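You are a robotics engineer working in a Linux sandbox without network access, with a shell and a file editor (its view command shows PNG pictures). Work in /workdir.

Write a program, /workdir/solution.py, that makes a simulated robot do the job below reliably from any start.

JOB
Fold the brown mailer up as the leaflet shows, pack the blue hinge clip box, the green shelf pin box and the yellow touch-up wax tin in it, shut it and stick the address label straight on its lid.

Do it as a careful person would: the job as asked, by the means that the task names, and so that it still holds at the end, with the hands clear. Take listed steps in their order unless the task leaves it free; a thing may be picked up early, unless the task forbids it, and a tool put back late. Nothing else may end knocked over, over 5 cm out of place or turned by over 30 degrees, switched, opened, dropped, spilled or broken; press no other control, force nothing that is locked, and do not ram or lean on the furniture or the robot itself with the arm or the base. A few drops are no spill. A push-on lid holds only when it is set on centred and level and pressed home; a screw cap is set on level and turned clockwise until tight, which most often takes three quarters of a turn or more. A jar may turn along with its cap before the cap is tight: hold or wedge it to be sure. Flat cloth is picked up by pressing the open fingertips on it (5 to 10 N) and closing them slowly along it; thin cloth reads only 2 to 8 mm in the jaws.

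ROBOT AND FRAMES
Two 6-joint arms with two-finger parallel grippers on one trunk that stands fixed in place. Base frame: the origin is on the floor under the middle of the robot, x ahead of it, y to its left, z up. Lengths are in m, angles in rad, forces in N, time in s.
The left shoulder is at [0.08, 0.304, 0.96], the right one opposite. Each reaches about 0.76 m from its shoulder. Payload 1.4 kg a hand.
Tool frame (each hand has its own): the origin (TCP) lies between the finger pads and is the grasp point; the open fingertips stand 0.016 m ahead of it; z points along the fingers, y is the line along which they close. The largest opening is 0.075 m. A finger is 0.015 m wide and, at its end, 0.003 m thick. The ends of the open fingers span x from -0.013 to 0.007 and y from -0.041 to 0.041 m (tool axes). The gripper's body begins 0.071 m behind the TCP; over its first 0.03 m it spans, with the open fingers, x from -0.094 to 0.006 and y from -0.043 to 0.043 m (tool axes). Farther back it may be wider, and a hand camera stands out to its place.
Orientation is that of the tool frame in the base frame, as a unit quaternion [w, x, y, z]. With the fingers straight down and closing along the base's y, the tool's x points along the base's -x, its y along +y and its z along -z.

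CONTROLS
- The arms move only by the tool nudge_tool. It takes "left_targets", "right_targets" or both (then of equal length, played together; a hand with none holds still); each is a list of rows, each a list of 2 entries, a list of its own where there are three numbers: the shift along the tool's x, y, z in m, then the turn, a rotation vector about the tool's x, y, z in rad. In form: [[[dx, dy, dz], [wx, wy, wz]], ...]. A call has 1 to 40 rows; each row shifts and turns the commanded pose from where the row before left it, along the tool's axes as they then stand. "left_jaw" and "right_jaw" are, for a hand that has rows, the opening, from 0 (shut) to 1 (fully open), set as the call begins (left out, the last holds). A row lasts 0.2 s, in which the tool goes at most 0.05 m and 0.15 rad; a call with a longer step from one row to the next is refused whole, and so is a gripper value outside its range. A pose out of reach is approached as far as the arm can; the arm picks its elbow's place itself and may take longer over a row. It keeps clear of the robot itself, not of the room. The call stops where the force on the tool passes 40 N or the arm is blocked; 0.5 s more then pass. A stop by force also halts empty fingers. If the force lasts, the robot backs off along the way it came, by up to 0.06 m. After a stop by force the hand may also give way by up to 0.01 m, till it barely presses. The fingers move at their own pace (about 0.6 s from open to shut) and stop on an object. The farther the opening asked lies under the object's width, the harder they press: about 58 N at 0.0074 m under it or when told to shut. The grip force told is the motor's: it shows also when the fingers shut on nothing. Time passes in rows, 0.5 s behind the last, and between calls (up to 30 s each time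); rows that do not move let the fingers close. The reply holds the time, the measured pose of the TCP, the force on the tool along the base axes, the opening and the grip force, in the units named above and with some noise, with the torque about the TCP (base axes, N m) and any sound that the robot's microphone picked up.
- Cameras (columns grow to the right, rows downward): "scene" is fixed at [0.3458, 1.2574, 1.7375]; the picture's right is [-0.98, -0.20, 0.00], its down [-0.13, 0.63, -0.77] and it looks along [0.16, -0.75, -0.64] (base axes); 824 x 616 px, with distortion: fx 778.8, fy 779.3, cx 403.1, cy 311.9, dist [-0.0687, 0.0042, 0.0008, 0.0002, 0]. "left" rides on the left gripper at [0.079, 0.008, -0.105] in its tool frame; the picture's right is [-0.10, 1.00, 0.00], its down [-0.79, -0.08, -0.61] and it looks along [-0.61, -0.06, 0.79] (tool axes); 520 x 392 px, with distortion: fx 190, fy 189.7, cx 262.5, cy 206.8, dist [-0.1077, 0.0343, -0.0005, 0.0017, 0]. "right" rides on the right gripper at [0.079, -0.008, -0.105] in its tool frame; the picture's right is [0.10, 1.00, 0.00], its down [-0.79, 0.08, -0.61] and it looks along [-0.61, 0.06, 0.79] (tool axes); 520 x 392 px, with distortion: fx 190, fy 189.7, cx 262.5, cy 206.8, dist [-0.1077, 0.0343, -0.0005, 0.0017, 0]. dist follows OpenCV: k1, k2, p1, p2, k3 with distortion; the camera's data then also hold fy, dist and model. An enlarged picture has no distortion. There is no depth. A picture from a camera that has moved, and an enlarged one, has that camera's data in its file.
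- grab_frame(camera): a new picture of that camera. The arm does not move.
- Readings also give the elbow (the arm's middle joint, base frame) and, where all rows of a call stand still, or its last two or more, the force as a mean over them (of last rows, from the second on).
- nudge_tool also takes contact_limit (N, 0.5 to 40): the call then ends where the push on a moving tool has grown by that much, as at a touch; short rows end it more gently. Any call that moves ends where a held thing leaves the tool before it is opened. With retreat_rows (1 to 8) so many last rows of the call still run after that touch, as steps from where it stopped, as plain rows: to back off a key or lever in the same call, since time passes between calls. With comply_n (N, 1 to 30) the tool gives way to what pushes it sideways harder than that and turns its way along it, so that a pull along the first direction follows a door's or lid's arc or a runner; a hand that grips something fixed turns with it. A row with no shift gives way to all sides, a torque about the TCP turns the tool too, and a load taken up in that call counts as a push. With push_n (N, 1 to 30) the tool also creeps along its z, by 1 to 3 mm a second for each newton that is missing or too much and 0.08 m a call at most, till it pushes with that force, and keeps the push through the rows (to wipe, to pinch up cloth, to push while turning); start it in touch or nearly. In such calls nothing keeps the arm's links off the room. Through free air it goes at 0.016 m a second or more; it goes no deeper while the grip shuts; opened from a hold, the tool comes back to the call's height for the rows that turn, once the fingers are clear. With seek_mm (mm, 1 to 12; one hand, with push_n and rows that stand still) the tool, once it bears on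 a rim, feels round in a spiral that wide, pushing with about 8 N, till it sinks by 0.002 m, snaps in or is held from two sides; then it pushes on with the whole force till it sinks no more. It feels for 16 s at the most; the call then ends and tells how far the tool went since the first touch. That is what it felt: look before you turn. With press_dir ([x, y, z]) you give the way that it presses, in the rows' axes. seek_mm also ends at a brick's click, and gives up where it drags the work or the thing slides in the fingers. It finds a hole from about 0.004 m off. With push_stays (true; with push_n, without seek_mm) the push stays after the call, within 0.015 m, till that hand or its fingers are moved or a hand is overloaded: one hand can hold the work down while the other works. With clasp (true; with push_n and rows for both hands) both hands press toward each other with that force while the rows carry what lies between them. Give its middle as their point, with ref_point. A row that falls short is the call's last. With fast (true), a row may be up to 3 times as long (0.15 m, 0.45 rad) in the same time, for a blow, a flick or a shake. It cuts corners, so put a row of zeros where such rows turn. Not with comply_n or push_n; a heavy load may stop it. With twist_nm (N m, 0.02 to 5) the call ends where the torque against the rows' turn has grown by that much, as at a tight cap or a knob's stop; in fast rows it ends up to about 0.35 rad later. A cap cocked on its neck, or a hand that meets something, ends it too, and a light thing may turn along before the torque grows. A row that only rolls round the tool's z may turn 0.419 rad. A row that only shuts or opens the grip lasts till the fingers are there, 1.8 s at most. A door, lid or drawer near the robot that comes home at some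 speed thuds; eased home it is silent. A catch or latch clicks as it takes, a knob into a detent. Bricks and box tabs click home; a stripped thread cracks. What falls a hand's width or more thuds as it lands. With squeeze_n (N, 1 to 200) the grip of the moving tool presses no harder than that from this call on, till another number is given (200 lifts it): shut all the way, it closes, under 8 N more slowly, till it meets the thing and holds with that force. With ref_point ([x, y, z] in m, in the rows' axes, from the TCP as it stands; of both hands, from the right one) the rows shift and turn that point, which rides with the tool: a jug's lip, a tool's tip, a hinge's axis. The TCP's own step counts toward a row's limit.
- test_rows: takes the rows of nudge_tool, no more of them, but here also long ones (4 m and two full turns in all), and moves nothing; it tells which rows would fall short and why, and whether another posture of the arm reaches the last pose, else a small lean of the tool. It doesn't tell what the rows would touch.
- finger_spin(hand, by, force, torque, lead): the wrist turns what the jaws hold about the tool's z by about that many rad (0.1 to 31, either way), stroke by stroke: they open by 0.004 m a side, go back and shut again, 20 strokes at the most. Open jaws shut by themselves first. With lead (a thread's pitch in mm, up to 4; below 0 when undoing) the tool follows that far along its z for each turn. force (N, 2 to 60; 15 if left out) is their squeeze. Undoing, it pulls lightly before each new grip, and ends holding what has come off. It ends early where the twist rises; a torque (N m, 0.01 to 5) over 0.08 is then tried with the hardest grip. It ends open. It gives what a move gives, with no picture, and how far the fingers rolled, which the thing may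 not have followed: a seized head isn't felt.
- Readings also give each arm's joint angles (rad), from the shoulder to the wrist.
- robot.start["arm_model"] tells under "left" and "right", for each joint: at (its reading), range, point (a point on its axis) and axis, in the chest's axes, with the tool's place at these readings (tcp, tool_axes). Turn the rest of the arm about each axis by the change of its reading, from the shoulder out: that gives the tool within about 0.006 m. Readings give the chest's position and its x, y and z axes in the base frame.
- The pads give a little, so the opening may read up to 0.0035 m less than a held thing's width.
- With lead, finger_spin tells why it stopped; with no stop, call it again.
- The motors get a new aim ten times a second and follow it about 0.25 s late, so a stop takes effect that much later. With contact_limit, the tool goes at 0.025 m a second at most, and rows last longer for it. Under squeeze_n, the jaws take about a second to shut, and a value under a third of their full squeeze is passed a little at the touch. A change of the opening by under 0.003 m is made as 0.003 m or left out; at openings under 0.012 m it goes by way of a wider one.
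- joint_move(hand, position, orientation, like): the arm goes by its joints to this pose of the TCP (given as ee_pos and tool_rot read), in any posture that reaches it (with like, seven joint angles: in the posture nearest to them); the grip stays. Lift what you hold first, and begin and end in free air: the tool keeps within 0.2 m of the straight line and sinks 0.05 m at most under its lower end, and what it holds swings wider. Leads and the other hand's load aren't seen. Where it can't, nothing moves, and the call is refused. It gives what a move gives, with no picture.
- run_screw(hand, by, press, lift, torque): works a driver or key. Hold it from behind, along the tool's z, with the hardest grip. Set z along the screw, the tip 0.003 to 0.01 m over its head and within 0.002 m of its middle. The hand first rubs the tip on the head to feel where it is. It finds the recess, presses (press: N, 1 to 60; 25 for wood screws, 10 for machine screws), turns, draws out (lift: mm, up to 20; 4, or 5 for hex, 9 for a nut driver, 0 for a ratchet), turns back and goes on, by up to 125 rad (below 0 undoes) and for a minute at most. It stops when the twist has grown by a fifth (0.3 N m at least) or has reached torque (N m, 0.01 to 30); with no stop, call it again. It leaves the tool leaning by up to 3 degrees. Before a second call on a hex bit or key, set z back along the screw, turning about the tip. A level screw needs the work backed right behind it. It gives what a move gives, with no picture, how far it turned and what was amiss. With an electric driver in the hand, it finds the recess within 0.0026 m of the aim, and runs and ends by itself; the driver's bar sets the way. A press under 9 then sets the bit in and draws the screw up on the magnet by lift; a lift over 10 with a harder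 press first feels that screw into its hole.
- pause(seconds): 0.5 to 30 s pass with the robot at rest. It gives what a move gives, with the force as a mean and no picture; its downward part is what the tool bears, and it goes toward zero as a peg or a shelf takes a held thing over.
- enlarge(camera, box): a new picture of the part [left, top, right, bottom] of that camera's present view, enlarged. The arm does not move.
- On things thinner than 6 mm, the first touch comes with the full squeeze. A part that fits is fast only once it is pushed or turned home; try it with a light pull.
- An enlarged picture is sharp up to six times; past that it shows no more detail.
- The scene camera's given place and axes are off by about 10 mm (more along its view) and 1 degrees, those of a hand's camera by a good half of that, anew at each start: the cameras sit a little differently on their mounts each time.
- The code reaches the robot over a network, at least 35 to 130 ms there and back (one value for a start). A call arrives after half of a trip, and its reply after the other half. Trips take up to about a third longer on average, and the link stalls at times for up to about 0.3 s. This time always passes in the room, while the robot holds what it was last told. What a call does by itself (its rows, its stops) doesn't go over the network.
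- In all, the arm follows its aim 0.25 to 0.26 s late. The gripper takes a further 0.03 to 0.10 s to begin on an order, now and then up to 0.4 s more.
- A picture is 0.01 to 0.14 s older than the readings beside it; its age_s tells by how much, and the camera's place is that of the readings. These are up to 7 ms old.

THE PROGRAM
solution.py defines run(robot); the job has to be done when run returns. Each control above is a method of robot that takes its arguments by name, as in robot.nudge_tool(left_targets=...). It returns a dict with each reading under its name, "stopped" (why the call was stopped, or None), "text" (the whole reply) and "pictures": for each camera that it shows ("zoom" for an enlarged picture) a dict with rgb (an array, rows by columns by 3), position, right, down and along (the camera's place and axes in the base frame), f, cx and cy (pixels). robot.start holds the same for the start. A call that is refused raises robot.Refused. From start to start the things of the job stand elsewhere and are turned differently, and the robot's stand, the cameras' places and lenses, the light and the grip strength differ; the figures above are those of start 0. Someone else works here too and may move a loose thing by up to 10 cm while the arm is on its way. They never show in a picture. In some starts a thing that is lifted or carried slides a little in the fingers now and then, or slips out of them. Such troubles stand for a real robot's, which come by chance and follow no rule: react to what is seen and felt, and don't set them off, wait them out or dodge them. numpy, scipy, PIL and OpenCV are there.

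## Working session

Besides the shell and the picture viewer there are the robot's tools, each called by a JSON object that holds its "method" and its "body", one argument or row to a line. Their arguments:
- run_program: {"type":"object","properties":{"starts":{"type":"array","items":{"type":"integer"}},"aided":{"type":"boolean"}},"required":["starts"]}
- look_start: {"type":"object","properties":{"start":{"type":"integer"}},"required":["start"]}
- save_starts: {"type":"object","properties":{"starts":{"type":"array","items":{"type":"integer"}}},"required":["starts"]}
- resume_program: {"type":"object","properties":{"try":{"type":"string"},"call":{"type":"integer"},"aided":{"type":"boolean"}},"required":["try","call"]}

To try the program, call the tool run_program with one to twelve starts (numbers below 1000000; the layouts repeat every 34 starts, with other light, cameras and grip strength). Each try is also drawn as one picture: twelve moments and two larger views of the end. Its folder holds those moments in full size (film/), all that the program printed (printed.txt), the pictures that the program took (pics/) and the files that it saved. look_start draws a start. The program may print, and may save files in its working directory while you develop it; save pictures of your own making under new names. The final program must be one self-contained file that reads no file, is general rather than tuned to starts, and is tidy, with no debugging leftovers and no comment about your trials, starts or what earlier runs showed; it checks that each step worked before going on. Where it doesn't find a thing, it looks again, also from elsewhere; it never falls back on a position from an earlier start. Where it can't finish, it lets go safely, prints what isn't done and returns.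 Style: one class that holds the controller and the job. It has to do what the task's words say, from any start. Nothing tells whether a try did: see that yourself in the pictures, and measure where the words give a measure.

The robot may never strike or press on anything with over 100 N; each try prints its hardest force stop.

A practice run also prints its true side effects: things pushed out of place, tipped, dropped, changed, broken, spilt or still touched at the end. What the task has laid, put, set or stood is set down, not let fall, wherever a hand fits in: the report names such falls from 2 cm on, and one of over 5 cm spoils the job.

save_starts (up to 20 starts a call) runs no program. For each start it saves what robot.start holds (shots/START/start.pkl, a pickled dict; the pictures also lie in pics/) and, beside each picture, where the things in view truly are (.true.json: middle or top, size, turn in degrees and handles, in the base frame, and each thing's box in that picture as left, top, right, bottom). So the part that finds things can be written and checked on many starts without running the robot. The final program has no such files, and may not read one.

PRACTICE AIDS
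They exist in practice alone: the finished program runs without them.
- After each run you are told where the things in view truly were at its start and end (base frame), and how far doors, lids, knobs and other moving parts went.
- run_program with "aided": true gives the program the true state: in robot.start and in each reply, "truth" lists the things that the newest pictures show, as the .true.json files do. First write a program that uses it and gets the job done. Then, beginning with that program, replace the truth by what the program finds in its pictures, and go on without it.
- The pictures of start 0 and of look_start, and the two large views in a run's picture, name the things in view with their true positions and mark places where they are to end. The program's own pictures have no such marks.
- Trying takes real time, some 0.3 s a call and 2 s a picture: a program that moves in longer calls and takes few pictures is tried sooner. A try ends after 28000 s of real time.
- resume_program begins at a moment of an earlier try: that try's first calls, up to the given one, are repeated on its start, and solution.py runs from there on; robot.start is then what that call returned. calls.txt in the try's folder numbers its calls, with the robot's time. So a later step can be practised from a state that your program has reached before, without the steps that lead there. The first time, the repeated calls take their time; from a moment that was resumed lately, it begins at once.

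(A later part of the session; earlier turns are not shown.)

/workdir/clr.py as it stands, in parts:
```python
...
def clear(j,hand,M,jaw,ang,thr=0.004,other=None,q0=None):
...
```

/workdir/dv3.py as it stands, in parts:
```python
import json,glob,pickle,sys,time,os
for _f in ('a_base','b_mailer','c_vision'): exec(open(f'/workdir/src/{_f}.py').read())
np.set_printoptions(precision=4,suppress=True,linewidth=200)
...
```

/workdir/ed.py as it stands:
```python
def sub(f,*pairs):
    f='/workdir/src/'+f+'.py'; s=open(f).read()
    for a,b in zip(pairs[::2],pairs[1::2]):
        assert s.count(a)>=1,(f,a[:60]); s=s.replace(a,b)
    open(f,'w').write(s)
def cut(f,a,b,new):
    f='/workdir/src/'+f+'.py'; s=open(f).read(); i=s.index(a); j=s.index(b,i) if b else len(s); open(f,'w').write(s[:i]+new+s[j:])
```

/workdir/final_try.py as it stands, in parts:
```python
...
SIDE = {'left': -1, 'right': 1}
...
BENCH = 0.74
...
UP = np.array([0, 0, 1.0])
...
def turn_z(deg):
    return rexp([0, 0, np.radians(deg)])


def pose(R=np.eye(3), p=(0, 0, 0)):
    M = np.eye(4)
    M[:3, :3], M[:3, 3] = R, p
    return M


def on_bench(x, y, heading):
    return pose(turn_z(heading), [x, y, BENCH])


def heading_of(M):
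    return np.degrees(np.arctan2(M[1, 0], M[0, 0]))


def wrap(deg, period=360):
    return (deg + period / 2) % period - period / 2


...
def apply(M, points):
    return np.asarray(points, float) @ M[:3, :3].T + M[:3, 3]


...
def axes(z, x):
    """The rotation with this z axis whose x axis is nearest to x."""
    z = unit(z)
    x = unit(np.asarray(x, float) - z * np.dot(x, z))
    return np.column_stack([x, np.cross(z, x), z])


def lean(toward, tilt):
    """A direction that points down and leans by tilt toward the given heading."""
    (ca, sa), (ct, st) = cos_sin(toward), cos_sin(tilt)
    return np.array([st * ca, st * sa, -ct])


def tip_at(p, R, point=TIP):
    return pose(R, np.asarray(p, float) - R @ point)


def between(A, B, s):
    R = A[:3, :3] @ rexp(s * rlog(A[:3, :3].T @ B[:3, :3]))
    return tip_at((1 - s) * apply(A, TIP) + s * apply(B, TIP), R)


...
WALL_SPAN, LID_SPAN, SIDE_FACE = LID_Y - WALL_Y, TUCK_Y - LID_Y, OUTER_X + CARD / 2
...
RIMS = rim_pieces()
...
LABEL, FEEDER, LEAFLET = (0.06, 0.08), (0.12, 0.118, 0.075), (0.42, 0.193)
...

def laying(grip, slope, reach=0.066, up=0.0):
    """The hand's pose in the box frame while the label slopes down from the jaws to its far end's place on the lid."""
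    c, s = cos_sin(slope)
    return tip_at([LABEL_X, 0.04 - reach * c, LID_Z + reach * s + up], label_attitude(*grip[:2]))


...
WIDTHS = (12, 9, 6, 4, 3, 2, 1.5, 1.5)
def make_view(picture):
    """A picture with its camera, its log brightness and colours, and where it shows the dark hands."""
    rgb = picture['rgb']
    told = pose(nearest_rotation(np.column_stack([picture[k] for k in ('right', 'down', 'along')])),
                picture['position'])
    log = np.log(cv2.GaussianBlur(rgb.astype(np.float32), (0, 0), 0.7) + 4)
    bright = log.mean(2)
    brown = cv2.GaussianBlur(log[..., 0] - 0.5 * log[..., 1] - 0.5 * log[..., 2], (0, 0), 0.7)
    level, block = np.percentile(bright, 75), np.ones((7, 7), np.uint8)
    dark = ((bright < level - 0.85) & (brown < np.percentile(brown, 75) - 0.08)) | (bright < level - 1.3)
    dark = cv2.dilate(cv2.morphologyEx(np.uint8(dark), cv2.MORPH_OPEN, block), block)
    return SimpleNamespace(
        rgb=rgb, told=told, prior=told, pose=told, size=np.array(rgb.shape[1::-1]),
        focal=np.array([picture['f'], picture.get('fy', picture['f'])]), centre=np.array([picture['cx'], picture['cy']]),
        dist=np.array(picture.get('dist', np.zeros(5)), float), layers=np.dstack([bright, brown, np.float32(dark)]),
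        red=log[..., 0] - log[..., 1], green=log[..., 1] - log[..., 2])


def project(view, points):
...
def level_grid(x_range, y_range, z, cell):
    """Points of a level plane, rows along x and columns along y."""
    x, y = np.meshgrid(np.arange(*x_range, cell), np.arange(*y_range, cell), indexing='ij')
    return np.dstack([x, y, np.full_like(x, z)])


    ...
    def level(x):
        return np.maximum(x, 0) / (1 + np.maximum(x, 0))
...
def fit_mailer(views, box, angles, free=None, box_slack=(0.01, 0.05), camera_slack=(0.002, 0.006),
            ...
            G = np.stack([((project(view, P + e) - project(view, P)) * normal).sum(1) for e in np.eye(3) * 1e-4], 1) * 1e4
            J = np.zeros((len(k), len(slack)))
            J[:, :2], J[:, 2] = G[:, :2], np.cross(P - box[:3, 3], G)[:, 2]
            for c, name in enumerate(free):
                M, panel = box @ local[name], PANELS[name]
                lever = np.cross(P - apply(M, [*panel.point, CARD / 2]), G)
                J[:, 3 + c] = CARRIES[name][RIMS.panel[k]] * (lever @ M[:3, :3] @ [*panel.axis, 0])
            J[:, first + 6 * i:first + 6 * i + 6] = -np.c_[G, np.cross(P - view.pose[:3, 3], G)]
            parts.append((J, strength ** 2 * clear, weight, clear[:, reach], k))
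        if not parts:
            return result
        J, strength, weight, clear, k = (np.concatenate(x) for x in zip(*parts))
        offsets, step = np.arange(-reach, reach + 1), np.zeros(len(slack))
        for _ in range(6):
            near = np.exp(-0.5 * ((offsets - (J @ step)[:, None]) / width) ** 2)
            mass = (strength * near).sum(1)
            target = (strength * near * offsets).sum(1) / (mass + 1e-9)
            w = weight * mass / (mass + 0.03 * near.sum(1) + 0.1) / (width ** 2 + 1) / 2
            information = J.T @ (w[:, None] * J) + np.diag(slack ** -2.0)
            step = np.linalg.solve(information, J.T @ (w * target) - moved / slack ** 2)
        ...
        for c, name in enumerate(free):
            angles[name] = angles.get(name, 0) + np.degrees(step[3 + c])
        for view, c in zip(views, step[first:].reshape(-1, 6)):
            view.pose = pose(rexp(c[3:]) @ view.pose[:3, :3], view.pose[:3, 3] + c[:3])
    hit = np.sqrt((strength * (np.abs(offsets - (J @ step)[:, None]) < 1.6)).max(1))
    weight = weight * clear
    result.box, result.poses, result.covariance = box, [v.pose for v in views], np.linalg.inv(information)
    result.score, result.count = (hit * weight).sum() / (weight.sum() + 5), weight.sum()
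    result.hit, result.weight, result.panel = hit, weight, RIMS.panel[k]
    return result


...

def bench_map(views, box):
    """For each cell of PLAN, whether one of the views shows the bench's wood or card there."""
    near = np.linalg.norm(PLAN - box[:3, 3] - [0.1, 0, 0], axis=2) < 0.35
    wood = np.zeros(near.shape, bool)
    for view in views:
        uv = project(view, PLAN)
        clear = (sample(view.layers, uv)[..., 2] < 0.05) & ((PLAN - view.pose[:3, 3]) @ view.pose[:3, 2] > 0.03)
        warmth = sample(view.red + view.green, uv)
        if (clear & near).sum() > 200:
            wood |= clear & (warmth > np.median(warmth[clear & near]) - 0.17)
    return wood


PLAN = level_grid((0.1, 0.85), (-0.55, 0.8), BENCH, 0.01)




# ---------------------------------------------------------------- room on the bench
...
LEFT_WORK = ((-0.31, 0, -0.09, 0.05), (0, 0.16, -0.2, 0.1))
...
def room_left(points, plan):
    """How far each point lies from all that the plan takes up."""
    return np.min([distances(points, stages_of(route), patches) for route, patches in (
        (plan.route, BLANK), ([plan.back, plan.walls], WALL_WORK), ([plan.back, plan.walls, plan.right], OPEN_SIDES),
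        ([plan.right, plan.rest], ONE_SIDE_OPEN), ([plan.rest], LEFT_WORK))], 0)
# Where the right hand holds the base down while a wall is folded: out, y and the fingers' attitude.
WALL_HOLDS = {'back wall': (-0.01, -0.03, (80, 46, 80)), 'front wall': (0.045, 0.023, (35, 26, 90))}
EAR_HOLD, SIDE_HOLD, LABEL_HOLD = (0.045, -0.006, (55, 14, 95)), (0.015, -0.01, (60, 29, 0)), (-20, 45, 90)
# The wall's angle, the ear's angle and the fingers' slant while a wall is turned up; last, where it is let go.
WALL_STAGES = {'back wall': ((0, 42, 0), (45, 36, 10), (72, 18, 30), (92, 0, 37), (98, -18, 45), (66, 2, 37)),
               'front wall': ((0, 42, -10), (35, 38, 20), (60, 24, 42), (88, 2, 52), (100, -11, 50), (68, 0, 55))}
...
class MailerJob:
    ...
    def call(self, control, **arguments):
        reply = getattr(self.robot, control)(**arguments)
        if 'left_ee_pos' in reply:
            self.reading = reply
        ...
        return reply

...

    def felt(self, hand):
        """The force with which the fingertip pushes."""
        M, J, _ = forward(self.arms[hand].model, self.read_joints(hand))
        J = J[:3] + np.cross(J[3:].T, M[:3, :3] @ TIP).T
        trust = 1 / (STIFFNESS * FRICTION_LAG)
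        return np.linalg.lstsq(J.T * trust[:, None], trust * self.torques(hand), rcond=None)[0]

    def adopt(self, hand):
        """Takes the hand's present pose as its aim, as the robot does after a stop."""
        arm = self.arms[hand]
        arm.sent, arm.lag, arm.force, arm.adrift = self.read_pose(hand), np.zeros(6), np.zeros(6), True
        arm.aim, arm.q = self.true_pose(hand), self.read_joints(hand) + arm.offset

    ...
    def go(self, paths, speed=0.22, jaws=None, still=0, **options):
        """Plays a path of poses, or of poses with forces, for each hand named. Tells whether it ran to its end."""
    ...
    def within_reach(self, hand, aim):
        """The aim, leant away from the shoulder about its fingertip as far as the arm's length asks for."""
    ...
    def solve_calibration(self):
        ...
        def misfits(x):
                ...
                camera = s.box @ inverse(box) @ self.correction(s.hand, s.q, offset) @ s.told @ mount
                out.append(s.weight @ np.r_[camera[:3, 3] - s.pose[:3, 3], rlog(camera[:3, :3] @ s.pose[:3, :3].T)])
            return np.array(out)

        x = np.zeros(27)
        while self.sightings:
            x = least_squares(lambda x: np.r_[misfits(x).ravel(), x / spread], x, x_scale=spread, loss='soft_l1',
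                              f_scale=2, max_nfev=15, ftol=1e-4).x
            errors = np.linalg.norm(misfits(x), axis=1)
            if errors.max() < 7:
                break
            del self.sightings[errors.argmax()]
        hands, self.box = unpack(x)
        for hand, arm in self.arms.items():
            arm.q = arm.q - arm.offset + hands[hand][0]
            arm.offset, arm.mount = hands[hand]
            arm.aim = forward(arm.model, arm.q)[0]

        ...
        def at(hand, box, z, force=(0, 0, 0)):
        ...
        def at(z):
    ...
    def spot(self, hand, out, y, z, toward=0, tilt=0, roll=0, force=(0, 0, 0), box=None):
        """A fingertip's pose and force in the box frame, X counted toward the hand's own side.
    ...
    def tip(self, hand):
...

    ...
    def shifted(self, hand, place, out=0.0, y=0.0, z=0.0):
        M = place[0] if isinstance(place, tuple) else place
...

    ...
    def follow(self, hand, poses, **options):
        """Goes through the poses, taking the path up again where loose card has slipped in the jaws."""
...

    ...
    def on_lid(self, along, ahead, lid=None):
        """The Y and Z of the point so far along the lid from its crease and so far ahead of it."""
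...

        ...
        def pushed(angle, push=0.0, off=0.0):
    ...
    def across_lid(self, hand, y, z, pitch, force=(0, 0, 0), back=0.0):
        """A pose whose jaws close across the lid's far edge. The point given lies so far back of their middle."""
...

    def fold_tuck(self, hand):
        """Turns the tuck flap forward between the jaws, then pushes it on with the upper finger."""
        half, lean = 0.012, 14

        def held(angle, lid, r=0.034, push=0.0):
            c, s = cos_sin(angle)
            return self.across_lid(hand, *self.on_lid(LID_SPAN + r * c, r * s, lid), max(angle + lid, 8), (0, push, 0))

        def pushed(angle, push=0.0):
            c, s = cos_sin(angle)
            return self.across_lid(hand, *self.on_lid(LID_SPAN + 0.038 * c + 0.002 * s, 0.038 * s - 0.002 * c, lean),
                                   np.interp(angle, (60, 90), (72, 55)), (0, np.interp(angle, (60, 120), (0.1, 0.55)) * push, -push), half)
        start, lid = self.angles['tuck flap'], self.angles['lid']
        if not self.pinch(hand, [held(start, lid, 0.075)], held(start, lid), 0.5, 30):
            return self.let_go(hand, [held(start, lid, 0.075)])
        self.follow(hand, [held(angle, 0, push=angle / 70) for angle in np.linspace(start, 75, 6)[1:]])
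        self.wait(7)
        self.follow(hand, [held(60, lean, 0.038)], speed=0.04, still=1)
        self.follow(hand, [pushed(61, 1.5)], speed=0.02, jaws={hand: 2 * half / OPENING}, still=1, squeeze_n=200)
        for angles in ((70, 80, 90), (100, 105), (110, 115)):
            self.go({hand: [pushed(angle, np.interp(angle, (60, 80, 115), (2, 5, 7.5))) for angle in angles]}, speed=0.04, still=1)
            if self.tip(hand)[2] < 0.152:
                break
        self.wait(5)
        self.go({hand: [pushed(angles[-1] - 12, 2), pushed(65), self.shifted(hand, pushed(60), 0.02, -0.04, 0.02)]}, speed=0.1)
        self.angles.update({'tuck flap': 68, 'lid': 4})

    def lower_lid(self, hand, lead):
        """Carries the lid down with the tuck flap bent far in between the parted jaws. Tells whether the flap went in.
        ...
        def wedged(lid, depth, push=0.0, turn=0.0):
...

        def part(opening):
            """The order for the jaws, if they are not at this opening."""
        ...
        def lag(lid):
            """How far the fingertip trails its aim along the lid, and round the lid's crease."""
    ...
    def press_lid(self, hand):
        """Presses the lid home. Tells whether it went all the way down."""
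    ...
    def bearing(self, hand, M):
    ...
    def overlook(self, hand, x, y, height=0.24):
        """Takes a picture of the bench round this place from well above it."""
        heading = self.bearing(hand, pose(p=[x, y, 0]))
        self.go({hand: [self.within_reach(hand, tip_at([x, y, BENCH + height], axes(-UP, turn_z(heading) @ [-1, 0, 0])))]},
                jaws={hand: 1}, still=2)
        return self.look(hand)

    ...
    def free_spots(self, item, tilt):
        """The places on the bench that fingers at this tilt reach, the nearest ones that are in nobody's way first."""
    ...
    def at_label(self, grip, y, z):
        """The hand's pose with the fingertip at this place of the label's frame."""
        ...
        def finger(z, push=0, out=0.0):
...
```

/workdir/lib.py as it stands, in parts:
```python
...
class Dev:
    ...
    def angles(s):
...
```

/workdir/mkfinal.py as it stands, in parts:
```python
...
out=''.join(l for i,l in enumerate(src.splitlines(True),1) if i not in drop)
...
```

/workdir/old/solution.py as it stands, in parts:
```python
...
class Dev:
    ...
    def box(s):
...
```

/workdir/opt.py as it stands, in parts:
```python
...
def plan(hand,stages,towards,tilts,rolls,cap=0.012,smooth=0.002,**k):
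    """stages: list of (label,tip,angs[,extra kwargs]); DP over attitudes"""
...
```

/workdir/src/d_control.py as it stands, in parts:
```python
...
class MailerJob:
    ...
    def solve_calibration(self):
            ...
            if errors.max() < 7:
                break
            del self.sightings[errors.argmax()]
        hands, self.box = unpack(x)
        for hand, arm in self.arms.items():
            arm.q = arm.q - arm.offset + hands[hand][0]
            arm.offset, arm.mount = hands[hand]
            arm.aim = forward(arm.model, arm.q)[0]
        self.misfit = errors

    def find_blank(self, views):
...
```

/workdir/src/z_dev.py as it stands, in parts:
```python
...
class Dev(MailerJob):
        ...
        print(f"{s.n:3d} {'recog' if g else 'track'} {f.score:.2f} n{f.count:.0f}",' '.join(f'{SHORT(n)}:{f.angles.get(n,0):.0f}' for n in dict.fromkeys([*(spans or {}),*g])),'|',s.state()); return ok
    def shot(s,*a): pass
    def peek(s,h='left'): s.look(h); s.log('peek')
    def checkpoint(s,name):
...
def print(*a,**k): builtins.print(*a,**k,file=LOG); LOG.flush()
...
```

```bash
cd /workdir && cp -r src src_bak_1945 && python3 - <<'EOF'
from ed import *
s=open('src/d_control.py').read()
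i=s.index('    def felt(self, hand):'); j=s.index('    def adopt(self, hand):')
felt=s[i:j]
open('src/d_control.py','w').write(s[:i]+s[j:])
sub('z_dev',"    def shot(s,*a): pass\n","    def shot(s,*a): pass\n"+felt)
sub('c_vision',"    result.hit, result.weight, result.panel = hit, weight, RIMS.panel[k]\n","",
 "parts.append((J, strength ** 2 * clear, weight, clear[:, reach], k))","parts.append((J, strength ** 2 * clear, weight, clear[:, reach]))",
 "J, strength, weight, clear, k = (np.concatenate(x) for x in zip(*parts))","J, strength, weight, clear = (np.concatenate(x) for x in zip(*parts))",
 "        rgb=rgb, told=told,","        told=told,",
 "\n\nPLAN = level_grid((0.1, 0.85), (-0.55, 0.8), BENCH, 0.01)\n\n","",
 'def bench_map(views, box):','PLAN = level_grid((0.1, 0.85), (-0.55, 0.8), BENCH, 0.01)\n\n\ndef bench_map(views, box):')
sub('f_shut',"half, lean = 0.012, 14","half, leaning = 0.012, 14","0.038 * s - 0.002 * c, lean)","0.038 * s - 0.002 * c, leaning)","held(60, lean, 0.038)","held(60, leaning, 0.038)")
sub('b_mailer',"0])\n\ndef laying","0])\n\n\ndef laying")
sub('c_zplan',"([plan.rest], LEFT_WORK))], 0)\n","([plan.rest], LEFT_WORK))], 0)\n\n\n# ---------------------------------------------------------------- the robot at work\n\n")
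sub('d_control',"            errors = np.linalg.norm(misfits(x), axis=1)\n","            errors = np.linalg.norm(misfits(x), axis=1)\n","        self.misfit = errors\n","")
EOF
tail -c 300 src/c_vision.py; ./mkfinal.py /workdir/final_try.py | grep -v ^long; awk 'length>120{print FILENAME":"FNR": "$0}' src/[a-x]_*.py | grep -v "self.log\|self.lab(" | sed 's#src/##'
```

```text
)
        clear = (sample(view.layers, uv)[..., 2] < 0.05) & ((PLAN - view.pose[:3, 3]) @ view.pose[:3, 2] > 0.03)
        warmth = sample(view.red + view.green, uv)
        if (clear & near).sum() > 200:
            wood |= clear & (warmth > np.median(warmth[clear & near]) - 0.17)
    return wood

2223 lines
c_vision.py:19:         focal=np.array([picture['f'], picture.get('fy', picture['f'])]), centre=np.array([picture['cx'], picture['cy']]),
c_vision.py:123:                          [level(np.maximum(groove / 0.07, ripple / 0.05)), 0.6 * level(colour / 0.02) + 0.4 * level(step / 0.08), level(groove / 0.03)],
c_vision.py:148:             G = np.stack([((project(view, P + e) - project(view, P)) * normal).sum(1) for e in np.eye(3) * 1e-4], 1) * 1e4
c_vision.py:205:     best = max((fit_mailer(views, box, angles, free, slack, widths=WIDTHS[first:]) for first in (0, 3, 5)), key=evidence)
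c_vision.py:217:     shifts = [(x, y) for x in np.arange(-0.1, 0.11, 0.025) for y in np.arange(-0.1, 0.11, 0.025) if np.hypot(x, y) < 0.115]
c_vision.py:319:     white = np.clip(bright - level + 0.6, 0, 0.7) / 0.7 * np.clip((np.percentile(warmth, 80) - warmth - 0.05) / 0.15, 0, 1)
c_vision.py:358:     """Where the leaflet's stand is, from the pale foot and sides of its sheet against the bench: its pose and the score."""
c_vision.py:367:         layers.append(np.dstack([np.clip((np.percentile(warmth, 80) - warmth - 0.1) / 0.15, 0, 1), view.layers[..., 2]]))
c_vision.py:375:     starts = [(x, y, h) for x in np.arange(0.62, 0.95, 0.03) for y in np.arange(0.2, 0.56, 0.05) for h in (-102, -90, -78)]
c_zplan.py:35:     """Where the mailer is to lie for its back wall, front wall, right ears, right side and the rest, and its way there."""
d_control.py:17: LABEL_GRIPS = ((1, 0, 50), (-1, 0, 50), (1, 20, 50), (-1, -20, 50), (1, 20, 42), (-1, -20, 42), (1, 32, 42), (1, 20, 35))
d_control.py:20: DRAW_ATTITUDES = ((20, 0), (35, 0), (0, 75), (0, -75), (-25, 0), *((tilt, roll) for tilt in (40, 50, 58, 65) for roll in (85, -85)))
d_control.py:127:             commands += [{hand: self.command_for(hand, between(s[i][0], s[i + 1][0], u), (1 - u) * s[i][1] + u * s[i + 1][1])
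d_control.py:137:             rows += [{hand: between(last[hand], M, (k + 1) / parts) for hand, M in wanted.items()} for k in range(parts)]
d_control.py:142:         """Plays the commands. Where card coming off the fingers or a resting hand stops a call, the rest is played on."""
d_control.py:217:                 paths[hand] = [(arm.aim, np.clip(arm.force + more, np.minimum(arm.force, -most), np.maximum(arm.force, most)))]
d_control.py:272:         fit = fit_mailer([view], self.box, {}, box_slack=(1e-5, 1e-5), camera_slack=(0.05, 0.2), widths=(3, 2, 1.5, 1.5))
d_control.py:277:             self.sightings.append(SimpleNamespace(hand=view.camera, q=view.q, told=view.told, box=self.box, pose=view.pose,
e_fold.py:4:         """Presses a fingertip of each hand on the given point of the card and moves both till the box is at the goal."""
e_fold.py:6:             R = box[:3, :3] @ axes(lean(90, tilt), [0, -1, 0]) if tilt else axes(lean(90 * SIDE[hand], splay), [-1, 0, 0])
e_fold.py:13:             paths[h] = [at(h, self.box, 0, force) for force in (0 * UP, -UP, -2 * UP, -press * UP, pulls[0] - press * UP)]
e_fold.py:43:         """Moves the mailer to the goal in the way that its state allows, turning it by an eighth of a turn at a time."""
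e_fold.py:90:         return self.spot(hand, *place, box=on_bench(*self.box[:2, 3], np.clip(wrap(heading_of(self.box) + 90), -15, 20) - 90))
e_fold.py:242:         self.go({hand: [at(a, push=stiffness * min(a - start, 70)) for a in np.linspace(start, angle, 13)[1:]]}, speed=0.06)
e_fold.py:293:         self.go({hand: [self.shifted(hand, at(-0.06, first), z=z) for z in (0.06, 0.009)]}, jaws={hand: opening / OPENING})
e_fold.py:295:             (-0.043, first, 0, low), (-0.042, -opening / 2, 0, low), (-0.037, 0, 0, low + 0.003), (-0.025, inside - 0.002, 1, 0.022),
e_fold.py:303:         self.go({hand: out[:2] + [self.shifted(hand, out[2], *u) for u in ((0.005, 0, 0.034), (0.02, -0.025 * (way + 1), 0.075))]},
e_fold.py:338:         self.go({hand: [at(*u, half=wide) for u in ((0, 42, 0.06, -0.004), (0, 42, 0.02, -0.004), (4, 42, 0, -0.003))]}, speed=0.07)
e_fold.py:364:                            for z, tilt, slant in ((0.038, 30, 46), (0.036, 15, 49), (0.036, 0, 50))], speed=0.04, still=1)
e_fold.py:406:             if self.clicks >= 2 or self.tip(hand)[2] < 0.052 or not self.go({hand: [at(0.063, push)]}, speed=0.03, still=2):
e_fold.py:416:         for attempt in tries(16, lambda: self.clicks >= 2 and self.angles[names[0]] > 78, f'the {hand} side wall is not locked'):
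f_shut.py:25:         *above, grip = (self.astride(hand, 0.095, z, 0, 38, y=y) for y, z in ((-0.05, 0.13), (-0.02, 0.08), (-0.02, 0.036)))
f_shut.py:29:         *above, grip = (self.spot(hand, out, -WALL_Y - 0.003, z, 0, 52, 90) for out, z in ((0.08, 0.13), (0.06, 0.08), (0.045, 0.038)))
f_shut.py:70:         """Turns the lid's wing forward between the jaws, then pushes it on with the outer finger till it is nearly flat."""
f_shut.py:107:                                    np.interp(angle, (60, 90), (72, 55)), (0, np.interp(angle, (60, 120), (0.1, 0.55)) * push, -push), half)
f_shut.py:120:             self.go({hand: [pushed(angle, np.interp(angle, (60, 80, 115), (2, 5, 7.5))) for angle in angles]}, speed=0.04, still=1)
f_shut.py:125:         self.go({hand: [pushed(angles[-1] - 12, 2), pushed(65), self.shifted(hand, pushed(60), 0.02, -0.04, 0.02)]}, speed=0.1)
f_shut.py:172:                 push, turn = np.clip(push + 150 * lag(lid)[0], 1.5, 5.5), np.clip(turn + 200 * (lag(lid)[1] - 0.004), 1.8, 6)
f_shut.py:173:                 self.go(jaws=part(opening), paths={hand: [wedged(angle, np.interp(angle, (40, 68), (0.017, 0.014)), push, turn)
f_shut.py:174:                                                           for angle in np.linspace(lid, goal, 3)[1:]]}, speed=0.07, still=1)
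g_pack.py:9:         balls = ((places[3], 0.108), (places[4], 0.114), (apply(M, [0.087, 0, -0.118]), 0.07), (apply(M, [-0.09, 0, -0.08]), 0.11))
g_pack.py:24:         self.go({hand: [self.within_reach(hand, tip_at([x, y, BENCH + height], axes(-UP, turn_z(heading) @ [-1, 0, 0])))]},
g_pack.py:46:         """Whether the left hand gets to the item at this place without meeting the others, the leaflet or the standing box."""
g_pack.py:49:         blocks.append((self.leaflet @ pose(axes(LEAFLET_SLOPE, [1, 0, 0]), [0, -LEAFLET[1] / 2, 0]), (LEAFLET[0] / 2, 0, 0.3)))
g_pack.py:78:             self.go({hand: [self.within_reach(hand, self.item_grip(place, tilt, heights.pop(0)))]}, jaws={hand: 1}, still=2)
g_pack.py:137:         goals = (spot for spot in self.free_spots(item, 12) if self.grip_choices(item, ASIDE_TILTS, pose(start[:3, :3], spot))
g_pack.py:147:                     self.go({hand: [first, (first, -press * UP), (first, force), (last, force), last]}, speed=0.06, still=1)
g_pack.py:223:             path += [self.shifted(hand, rolled, 0, 0, 0.002), self.shifted(hand, rolled, -item.shove - 0.0025, 0, 0.002),
h_label.py:18:             return min(0.12, *(self.leeway('right', box @ laying(grip, *u)) for u in ((LABEL_DROOP, 0.068, 0.06), (8,), (8, 0.105, 0.03))))
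h_label.py:49:         path = [self.at_label(grip, *point) for point in ((-0.03, 0.11), (-0.015, 0.045), (-0.026, 0.004), (-0.07, 0.004))]
h_label.py:74:         self.follow('right', [self.shifted('right', at(8), 0, -0.02, 0.002), self.shifted('right', at(8), 0, -0.04, 0.03)], speed=0.03, still=1)
i_job.py:10:             if found.score > 0.3 and any(f.score > 0.2 and np.less(gap(f.pose, found.pose), (0.025, 0.3)).all() for f in seen):
i_job.py:133:         for attempt in tries(6, lambda: self.angles['lid'] > (86 if down else 88.5) and self.match > 0.55, 'the lid is not shut'):
i_job.py:137:             down = (self.angles['lid'] > 66 or self.lower_lid('right', (5, 2, 8)[attempt % 3])) and self.press_lid('right')
i_job.py:184:         steps = [('find the mailer', self.calibrate), ('make room', self.make_room), ('fold the mailer up', self.fold_box),
```

```bash
cd /workdir && cp final_try.py final_before.py && python3 - <<'EOF'
from ed import *
sub('c_vision',
"focal=np.array([picture['f'], picture.get('fy', picture['f'])]), centre=np.array([picture['cx'], picture['cy']]),\n        dist=np.array(picture.get('dist', np.zeros(5)), float), layers=np.dstack([bright, brown, np.float32(dark)]),\n        red=",
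"focal=np.array([picture['f'], picture.get('fy', picture['f'])]),\n        centre=np.array([picture['cx'], picture['cy']]), dist=np.array(picture.get('dist', np.zeros(5)), float),\n        layers=np.dstack([bright, brown, np.float32(dark)]),\n        red=",
"[level(np.maximum(groove / 0.07, ripple / 0.05)), 0.6 *","[level(np.maximum(groove / 0.07, ripple / 0.05)),\n                          0.6 *",
"((project(view, P + e) - project(view, P)) * normal).sum(1) for e","((project(view, P + e) - project(view, P)) * normal).sum(1)\n                          for e",
"widths=WIDTHS[first:]) for first in (0, 3, 5)), key=evidence)","widths=WIDTHS[first:]) for first in (0, 3, 5)),\n               key=evidence)",
"for y in np.arange(-0.1, 0.11, 0.025) if np.hypot","for y in np.arange(-0.1, 0.11, 0.025)\n              if np.hypot",
"white = np.clip(bright - level + 0.6, 0, 0.7) / 0.7 * np.clip((np.percentile(warmth, 80) - warmth - 0.05) / 0.15, 0, 1)",
"white = (np.clip(bright - level + 0.6, 0, 0.7) / 0.7\n             * np.clip((np.percentile(warmth, 80) - warmth - 0.05) / 0.15, 0, 1))",
"Where the leaflet's stand is, from the pale foot and sides of its sheet against the bench: its pose and the score.","Where the leaflet's stand is, from the pale rim of its sheet against the bench: its pose and the score.",
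"- warmth - 0.1) / 0.15, 0, 1), view.layers[..., 2]]))","- warmth - 0.1) / 0.15, 0, 1),\n                                 view.layers[..., 2]]))",
"for y in np.arange(0.2, 0.56, 0.05) for h in","for y in np.arange(0.2, 0.56, 0.05)\n              for h in")
sub('c_zplan',"Where the mailer is to lie for its back wall, front wall, right ears, right side and the rest, and its way there.","Where the mailer is to lie for its back wall, front wall, right ears, right side and the rest, and its route.")
sub('d_control',
"(1, 20, 42), (-1, -20, 42), (1, 32, 42), (1, 20, 35))","(1, 20, 42), (-1, -20, 42), (1, 32, 42),\n               (1, 20, 35))",
"(0, -75), (-25, 0), *((tilt","(0, -75), (-25, 0),\n                  *((tilt",
"between(s[i][0], s[i + 1][0], u), (1 - u)","between(s[i][0], s[i + 1][0], u),\n                                                 (1 - u)",
"for hand, M in wanted.items()} for k in range(parts)]","for hand, M in wanted.items()}\n                     for k in range(parts)]",
"Plays the commands. Where card coming off the fingers or a resting hand stops a call, the rest is played on.","Plays the commands, going on where card coming off the fingers or a resting hand has stopped a call.",
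"np.clip(arm.force + more, np.minimum(arm.force, -most), np.maximum","np.clip(arm.force + more, np.minimum(arm.force, -most),\n                                                 np.maximum",
"camera_slack=(0.05, 0.2), widths=","camera_slack=(0.05, 0.2),\n                         widths=",
"told=view.told, box=self.box, pose=view.pose,\n                                                  weight=","told=view.told, box=self.box,\n                                                  pose=view.pose, weight=")
sub('e_fold',
"Presses a fingertip of each hand on the given point of the card and moves both till the box is at the goal.","Presses a fingertip of each hand on its point of the card and moves both till the box is at the goal.",
"R = box[:3, :3] @ axes(lean(90, tilt), [0, -1, 0]) if tilt else axes(lean(90 * SIDE[hand], splay), [-1, 0, 0])",
"R = (box[:3, :3] @ axes(lean(90, tilt), [0, -1, 0]) if tilt\n                 else axes(lean(90 * SIDE[hand], splay), [-1, 0, 0]))",
"paths[h] = [at(h, self.box, 0, force) for force in","paths[h] = [at(h, self.box, 0, force)\n                        for force in",
"Moves the mailer to the goal in the way that its state allows, turning it by an eighth of a turn at a time.","Moves the mailer to the goal in the way that its state allows, by an eighth of a turn at a time.",
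"        return self.spot(hand, *place, box=on_bench(*self.box[:2, 3], np.clip(wrap(heading_of(self.box) + 90), -15, 20) - 90))",
"        heading = np.clip(wrap(heading_of(self.box) + 90), -15, 20) - 90\n        return self.spot(hand, *place, box=on_bench(*self.box[:2, 3], heading))",
"np.linspace(start, angle, 13)[1:]]}, speed=0.06)","np.linspace(start, angle, 13)[1:]]},\n                speed=0.06)",
"for z in (0.06, 0.009)]}, jaws=","for z in (0.06, 0.009)]},\n                jaws=",
"(-0.037, 0, 0, low + 0.003), (-0.025, inside - 0.002, 1, 0.022),\n            (0, inside - 0.002, 2.5), (0.015, inside, 3))]}, speed=0.06, still=1)",
"(-0.037, 0, 0, low + 0.003),\n            (-0.025, inside - 0.002, 1, 0.022), (0, inside - 0.002, 2.5), (0.015, inside, 3))]}, speed=0.06, still=1)",
"[self.shifted(hand, out[2], *u) for u in ((0.005","[self.shifted(hand, out[2], *u)\n                                  for u in ((0.005",
"(4, 42, 0, -0.003))]}, speed=0.07)","(4, 42, 0, -0.003))]},\n                speed=0.07)",
"(0.036, 0, 50))], speed=0.04, still=1)","(0.036, 0, 50))],\n                    speed=0.04, still=1)",
"if self.clicks >= 2 or self.tip(hand)[2] < 0.052 or not self.go({hand: [at(0.063, push)]}, speed=0.03, still=2):",
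"if (self.clicks >= 2 or self.tip(hand)[2] < 0.052\n                    or not self.go({hand: [at(0.063, push)]}, speed=0.03, still=2)):",
"self.angles[names[0]] > 78, f'the {hand} side","self.angles[names[0]] > 78,\n                             f'the {hand} side")
sub('f_shut',
"z, 0, 38, y=y) for y, z in","z, 0, 38, y=y)\n                        for y, z in",
"z, 0, 52, 90) for out, z in","z, 0, 52, 90)\n                        for out, z in",
"Turns the lid's wing forward between the jaws, then pushes it on with the outer finger till it is nearly flat.","Turns the lid's wing forward between the jaws, then pushes it nearly flat with the outer finger.",
"""            return self.across_lid(hand, *self.on_lid(LID_SPAN + 0.038 * c + 0.002 * s, 0.038 * s - 0.002 * c, leaning),
                                   np.interp(angle, (60, 90), (72, 55)), (0, np.interp(angle, (60, 120), (0.1, 0.55)) * push, -push), half)""",
"""            return self.across_lid(hand, *self.on_lid(LID_SPAN + 0.038 * c + 0.002 * s, 0.038 * s - 0.002 * c, leaning),
                                   np.interp(angle, (60, 90), (72, 55)),
                                   (0, np.interp(angle, (60, 120), (0.1, 0.55)) * push, -push), half)""",
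"for angle in angles]}, speed=0.04, still=1)","for angle in angles]},\n                    speed=0.04, still=1)",
"self.shifted(hand, pushed(60), 0.02, -0.04, 0.02)]}, speed=0.1)","self.shifted(hand, pushed(60), 0.02, -0.04, 0.02)]},\n                speed=0.1)",
"""                push, turn = np.clip(push + 150 * lag(lid)[0], 1.5, 5.5), np.clip(turn + 200 * (lag(lid)[1] - 0.004), 1.8, 6)
                self.go(jaws=part(opening), paths={hand: [wedged(angle, np.interp(angle, (40, 68), (0.017, 0.014)), push, turn)
                                                          for angle in np.linspace(lid, goal, 3)[1:]]}, speed=0.07, still=1)
""",
"""                push = np.clip(push + 150 * lag(lid)[0], 1.5, 5.5)
                turn = np.clip(turn + 200 * (lag(lid)[1] - 0.004), 1.8, 6)
                self.go(jaws=part(opening), speed=0.07, still=1, paths={hand: [
                    wedged(angle, np.interp(angle, (40, 68), (0.017, 0.014)), push, turn)
                    for angle in np.linspace(lid, goal, 3)[1:]]})
""",
"""            \"\"\"The order for the jaws, if they are not at this opening.\"\"\"""","""            \"\"\"Sets the opening that wedged reckons with, and gives the order for the jaws if that is a change.\"\"\"""")
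sub('g_pack',
"(apply(M, [0.087, 0, -0.118]), 0.07), (apply","(apply(M, [0.087, 0, -0.118]), 0.07),\n                 (apply",
"""        heading = self.bearing(hand, pose(p=[x, y, 0]))
        self.go({hand: [self.within_reach(hand, tip_at([x, y, BENCH + height], axes(-UP, turn_z(heading) @ [-1, 0, 0])))]},
                jaws={hand: 1}, still=2)""",
"""        R = axes(-UP, turn_z(self.bearing(hand, pose(p=[x, y, 0]))) @ [-1, 0, 0])
        self.go({hand: [self.within_reach(hand, tip_at([x, y, BENCH + height], R))]}, jaws={hand: 1}, still=2)""",
"Whether the left hand gets to the item at this place without meeting the others, the leaflet or the standing box.","Whether the left hand gets to the item at this place without meeting the others, the leaflet or the box.",
"[0, -LEAFLET[1] / 2, 0]), (LEAFLET[0] / 2, 0, 0.3)))","[0, -LEAFLET[1] / 2, 0]),\n                       (LEAFLET[0] / 2, 0, 0.3)))",
"heights.pop(0)))]}, jaws={hand: 1}, still=2)","heights.pop(0)))]},\n                    jaws={hand: 1}, still=2)",
"self.free_spots(item, 12) if self.grip_choices","self.free_spots(item, 12)\n                 if self.grip_choices",
"(last, force), last]}, speed=0.06, still=1)","(last, force), last]},\n                            speed=0.06, still=1)",
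"path += [self.shifted(hand, rolled, 0, 0, 0.002), self.shifted(hand, rolled, -item.shove - 0.0025, 0, 0.002),\n                     self.shifted(hand, rolled, 0.005 - item.shove, 0, 0.004)]",
"path += [self.shifted(hand, rolled, out, 0, z)\n                     for out, z in ((0, 0.002), (-item.shove - 0.0025, 0.002), (0.005 - item.shove, 0.004))]")
sub('h_label',
"box @ laying(grip, *u)) for u in","box @ laying(grip, *u))\n                               for u in",
"self.at_label(grip, *point) for point in ((-0.03, 0.11)","self.at_label(grip, *point)\n                for point in ((-0.03, 0.11)",
"self.follow('right', [self.shifted('right', at(8), 0, -0.02, 0.002), self.shifted('right', at(8), 0, -0.04, 0.03)], speed=0.03, still=1)",
"self.follow('right', [self.shifted('right', at(8), 0, y, z) for y, z in ((-0.02, 0.002), (-0.04, 0.03))],\n                    speed=0.03, still=1)")
sub('i_job',
"(0.025, 0.3)).all() for f in seen):","(0.025, 0.3)).all()\n                                         for f in seen):",
"and self.match > 0.55, 'the lid is not shut'):","and self.match > 0.55,\n                             'the lid is not shut'):",
"down = (self.angles['lid'] > 66 or self.lower_lid('right', (5, 2, 8)[attempt % 3])) and self.press_lid('right')",
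"tucked = self.angles['lid'] > 66 or self.lower_lid('right', (5, 2, 8)[attempt % 3])\n            down = tucked and self.press_lid('right')",
"('make room', self.make_room), ('fold the mailer up', self.fold_box),","('make room', self.make_room),\n                 ('fold the mailer up', self.fold_box),")
EOF
./mkfinal.py /workdir/final_try.py; python3 - <<'EOF'
import ast,difflib
a,b=(ast.unparse(ast.parse(open(f).read())).split('\n') for f in('/workdir/final_before.py','/workdir/final_try.py'))
for l in difflib.unified_diff(a,b,lineterm='',n=0):
    if not l.startswith('@@') and '"""' not in l: print(l[:230])
EOF
```

```text
2265 lines
--- 
+++ 
-        return self.spot(hand, *place, box=on_bench(*self.box[:2, 3], np.clip(wrap(heading_of(self.box) + 90), -15, 20) - 90))
+        heading = np.clip(wrap(heading_of(self.box) + 90), -15, 20) - 90
+        return self.spot(hand, *place, box=on_bench(*self.box[:2, 3], heading))
-                push, turn = (np.clip(push + 150 * lag(lid)[0], 1.5, 5.5), np.clip(turn + 200 * (lag(lid)[1] - 0.004), 1.8, 6))
-                self.go(jaws=part(opening), paths={hand: [wedged(angle, np.interp(angle, (40, 68), (0.017, 0.014)), push, turn) for angle in np.linspace(lid, goal, 3)[1:]]}, speed=0.07, still=1)
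+                push = np.clip(push + 150 * lag(lid)[0], 1.5, 5.5)
+                turn = np.clip(turn + 200 * (lag(lid)[1] - 0.004), 1.8, 6)
+                self.go(jaws=part(opening), speed=0.07, still=1, paths={hand: [wedged(angle, np.interp(angle, (40, 68), (0.017, 0.014)), push, turn) for angle in np.linspace(lid, goal, 3)[1:]]})
-        heading = self.bearing(hand, pose(p=[x, y, 0]))
-        self.go({hand: [self.within_reach(hand, tip_at([x, y, BENCH + height], axes(-UP, turn_z(heading) @ [-1, 0, 0])))]}, jaws={hand: 1}, still=2)
+        R = axes(-UP, turn_z(self.bearing(hand, pose(p=[x, y, 0]))) @ [-1, 0, 0])
+        self.go({hand: [self.within_reach(hand, tip_at([x, y, BENCH + height], R))]}, jaws={hand: 1}, still=2)
-            path += [self.shifted(hand, rolled, 0, 0, 0.002), self.shifted(hand, rolled, -item.shove - 0.0025, 0, 0.002), self.shifted(hand, rolled, 0.005 - item.shove, 0, 0.004)]
+            path += [self.shifted(hand, rolled, out, 0, z) for out, z in ((0, 0.002), (-item.shove - 0.0025, 0.002), (0.005 - item.shove, 0.004))]
-        self.follow('right', [self.shifted('right', at(8), 0, -0.02, 0.002), self.shifted('right', at(8), 0, -0.04, 0.03)], speed=0.03, still=1)
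+        self.follow('right', [self.shifted('right', at(8), 0, y, z) for y, z in ((-0.02, 0.002), (-0.04, 0.03))], speed=0.03, still=1)
-            down = (self.angles['lid'] > 66 or self.lower_lid('right', (5, 2, 8)[attempt % 3])) and self.press_lid('right')
+            tucked = self.angles['lid'] > 66 or self.lower_lid('right', (5, 2, 8)[attempt % 3])
+            down = tucked and self.press_lid('right')
```

```bash
cd /workdir && ./mkfinal.py && grep -n "open(\|print(\|pickle\|truth\|#" solution.py | cut -c1-150; cp solution.py final_v1.py
```

```text
2265 lines
35:# ---------------------------------------------------------------- poses
116:# ---------------------------------------------------------------- arm model
154:# ---------------------------------------------------------------- the mailer
270:# ---------------------------------------------------------------- the other things
310:# ---------------------------------------------------------------- pictures
716:# ---------------------------------------------------------------- room on the bench
718:# Patches of the box frame (X from, X to, Y from, Y to) that the card or a low hand takes up.
727:# How far back the left arm comes, reckoned on the bench along the leaflet's slope, while it raises the back wall.
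788:# ---------------------------------------------------------------- the robot at work
790:# Where the right hand holds the base down while a wall is folded: out, y and the fingers' attitude.
793:# The wall's angle, the ear's angle and the fingers' slant while a wall is turned up; last, where it is let go.
797:# The pushing finger's attitude (toward, tilt, roll) by the angle of the flap that it pushes.
800:# The angles of a side's outer wall, top and inner wall that it may be left at.
803:# The lid's and the tuck flap's angles after a try to shut it.
805:# How the label may be taken: the camera's side, the fingers' skew and their tilt.
809:# The fingers' tilt and roll while they drag an item.
852:    # ------------------------------------------------------------ moving
1014:    # ------------------------------------------------------------ seeing
1139:    # ------------------------------------------------------------ sliding the mailer
1215:    # ------------------------------------------------------------ folding
1584:    # ------------------------------------------------------------ shutting
1779:    # ------------------------------------------------------------ handling the items
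2003:    # ------------------------------------------------------------ labelling
2081:    # ------------------------------------------------------------ the job
2258:                print(f'Stopped: {trouble}. Not done: {", ".join(name for name, _ in steps[done:])}.')
2260:        print('The mailer is folded, packed, shut and labelled.')
```

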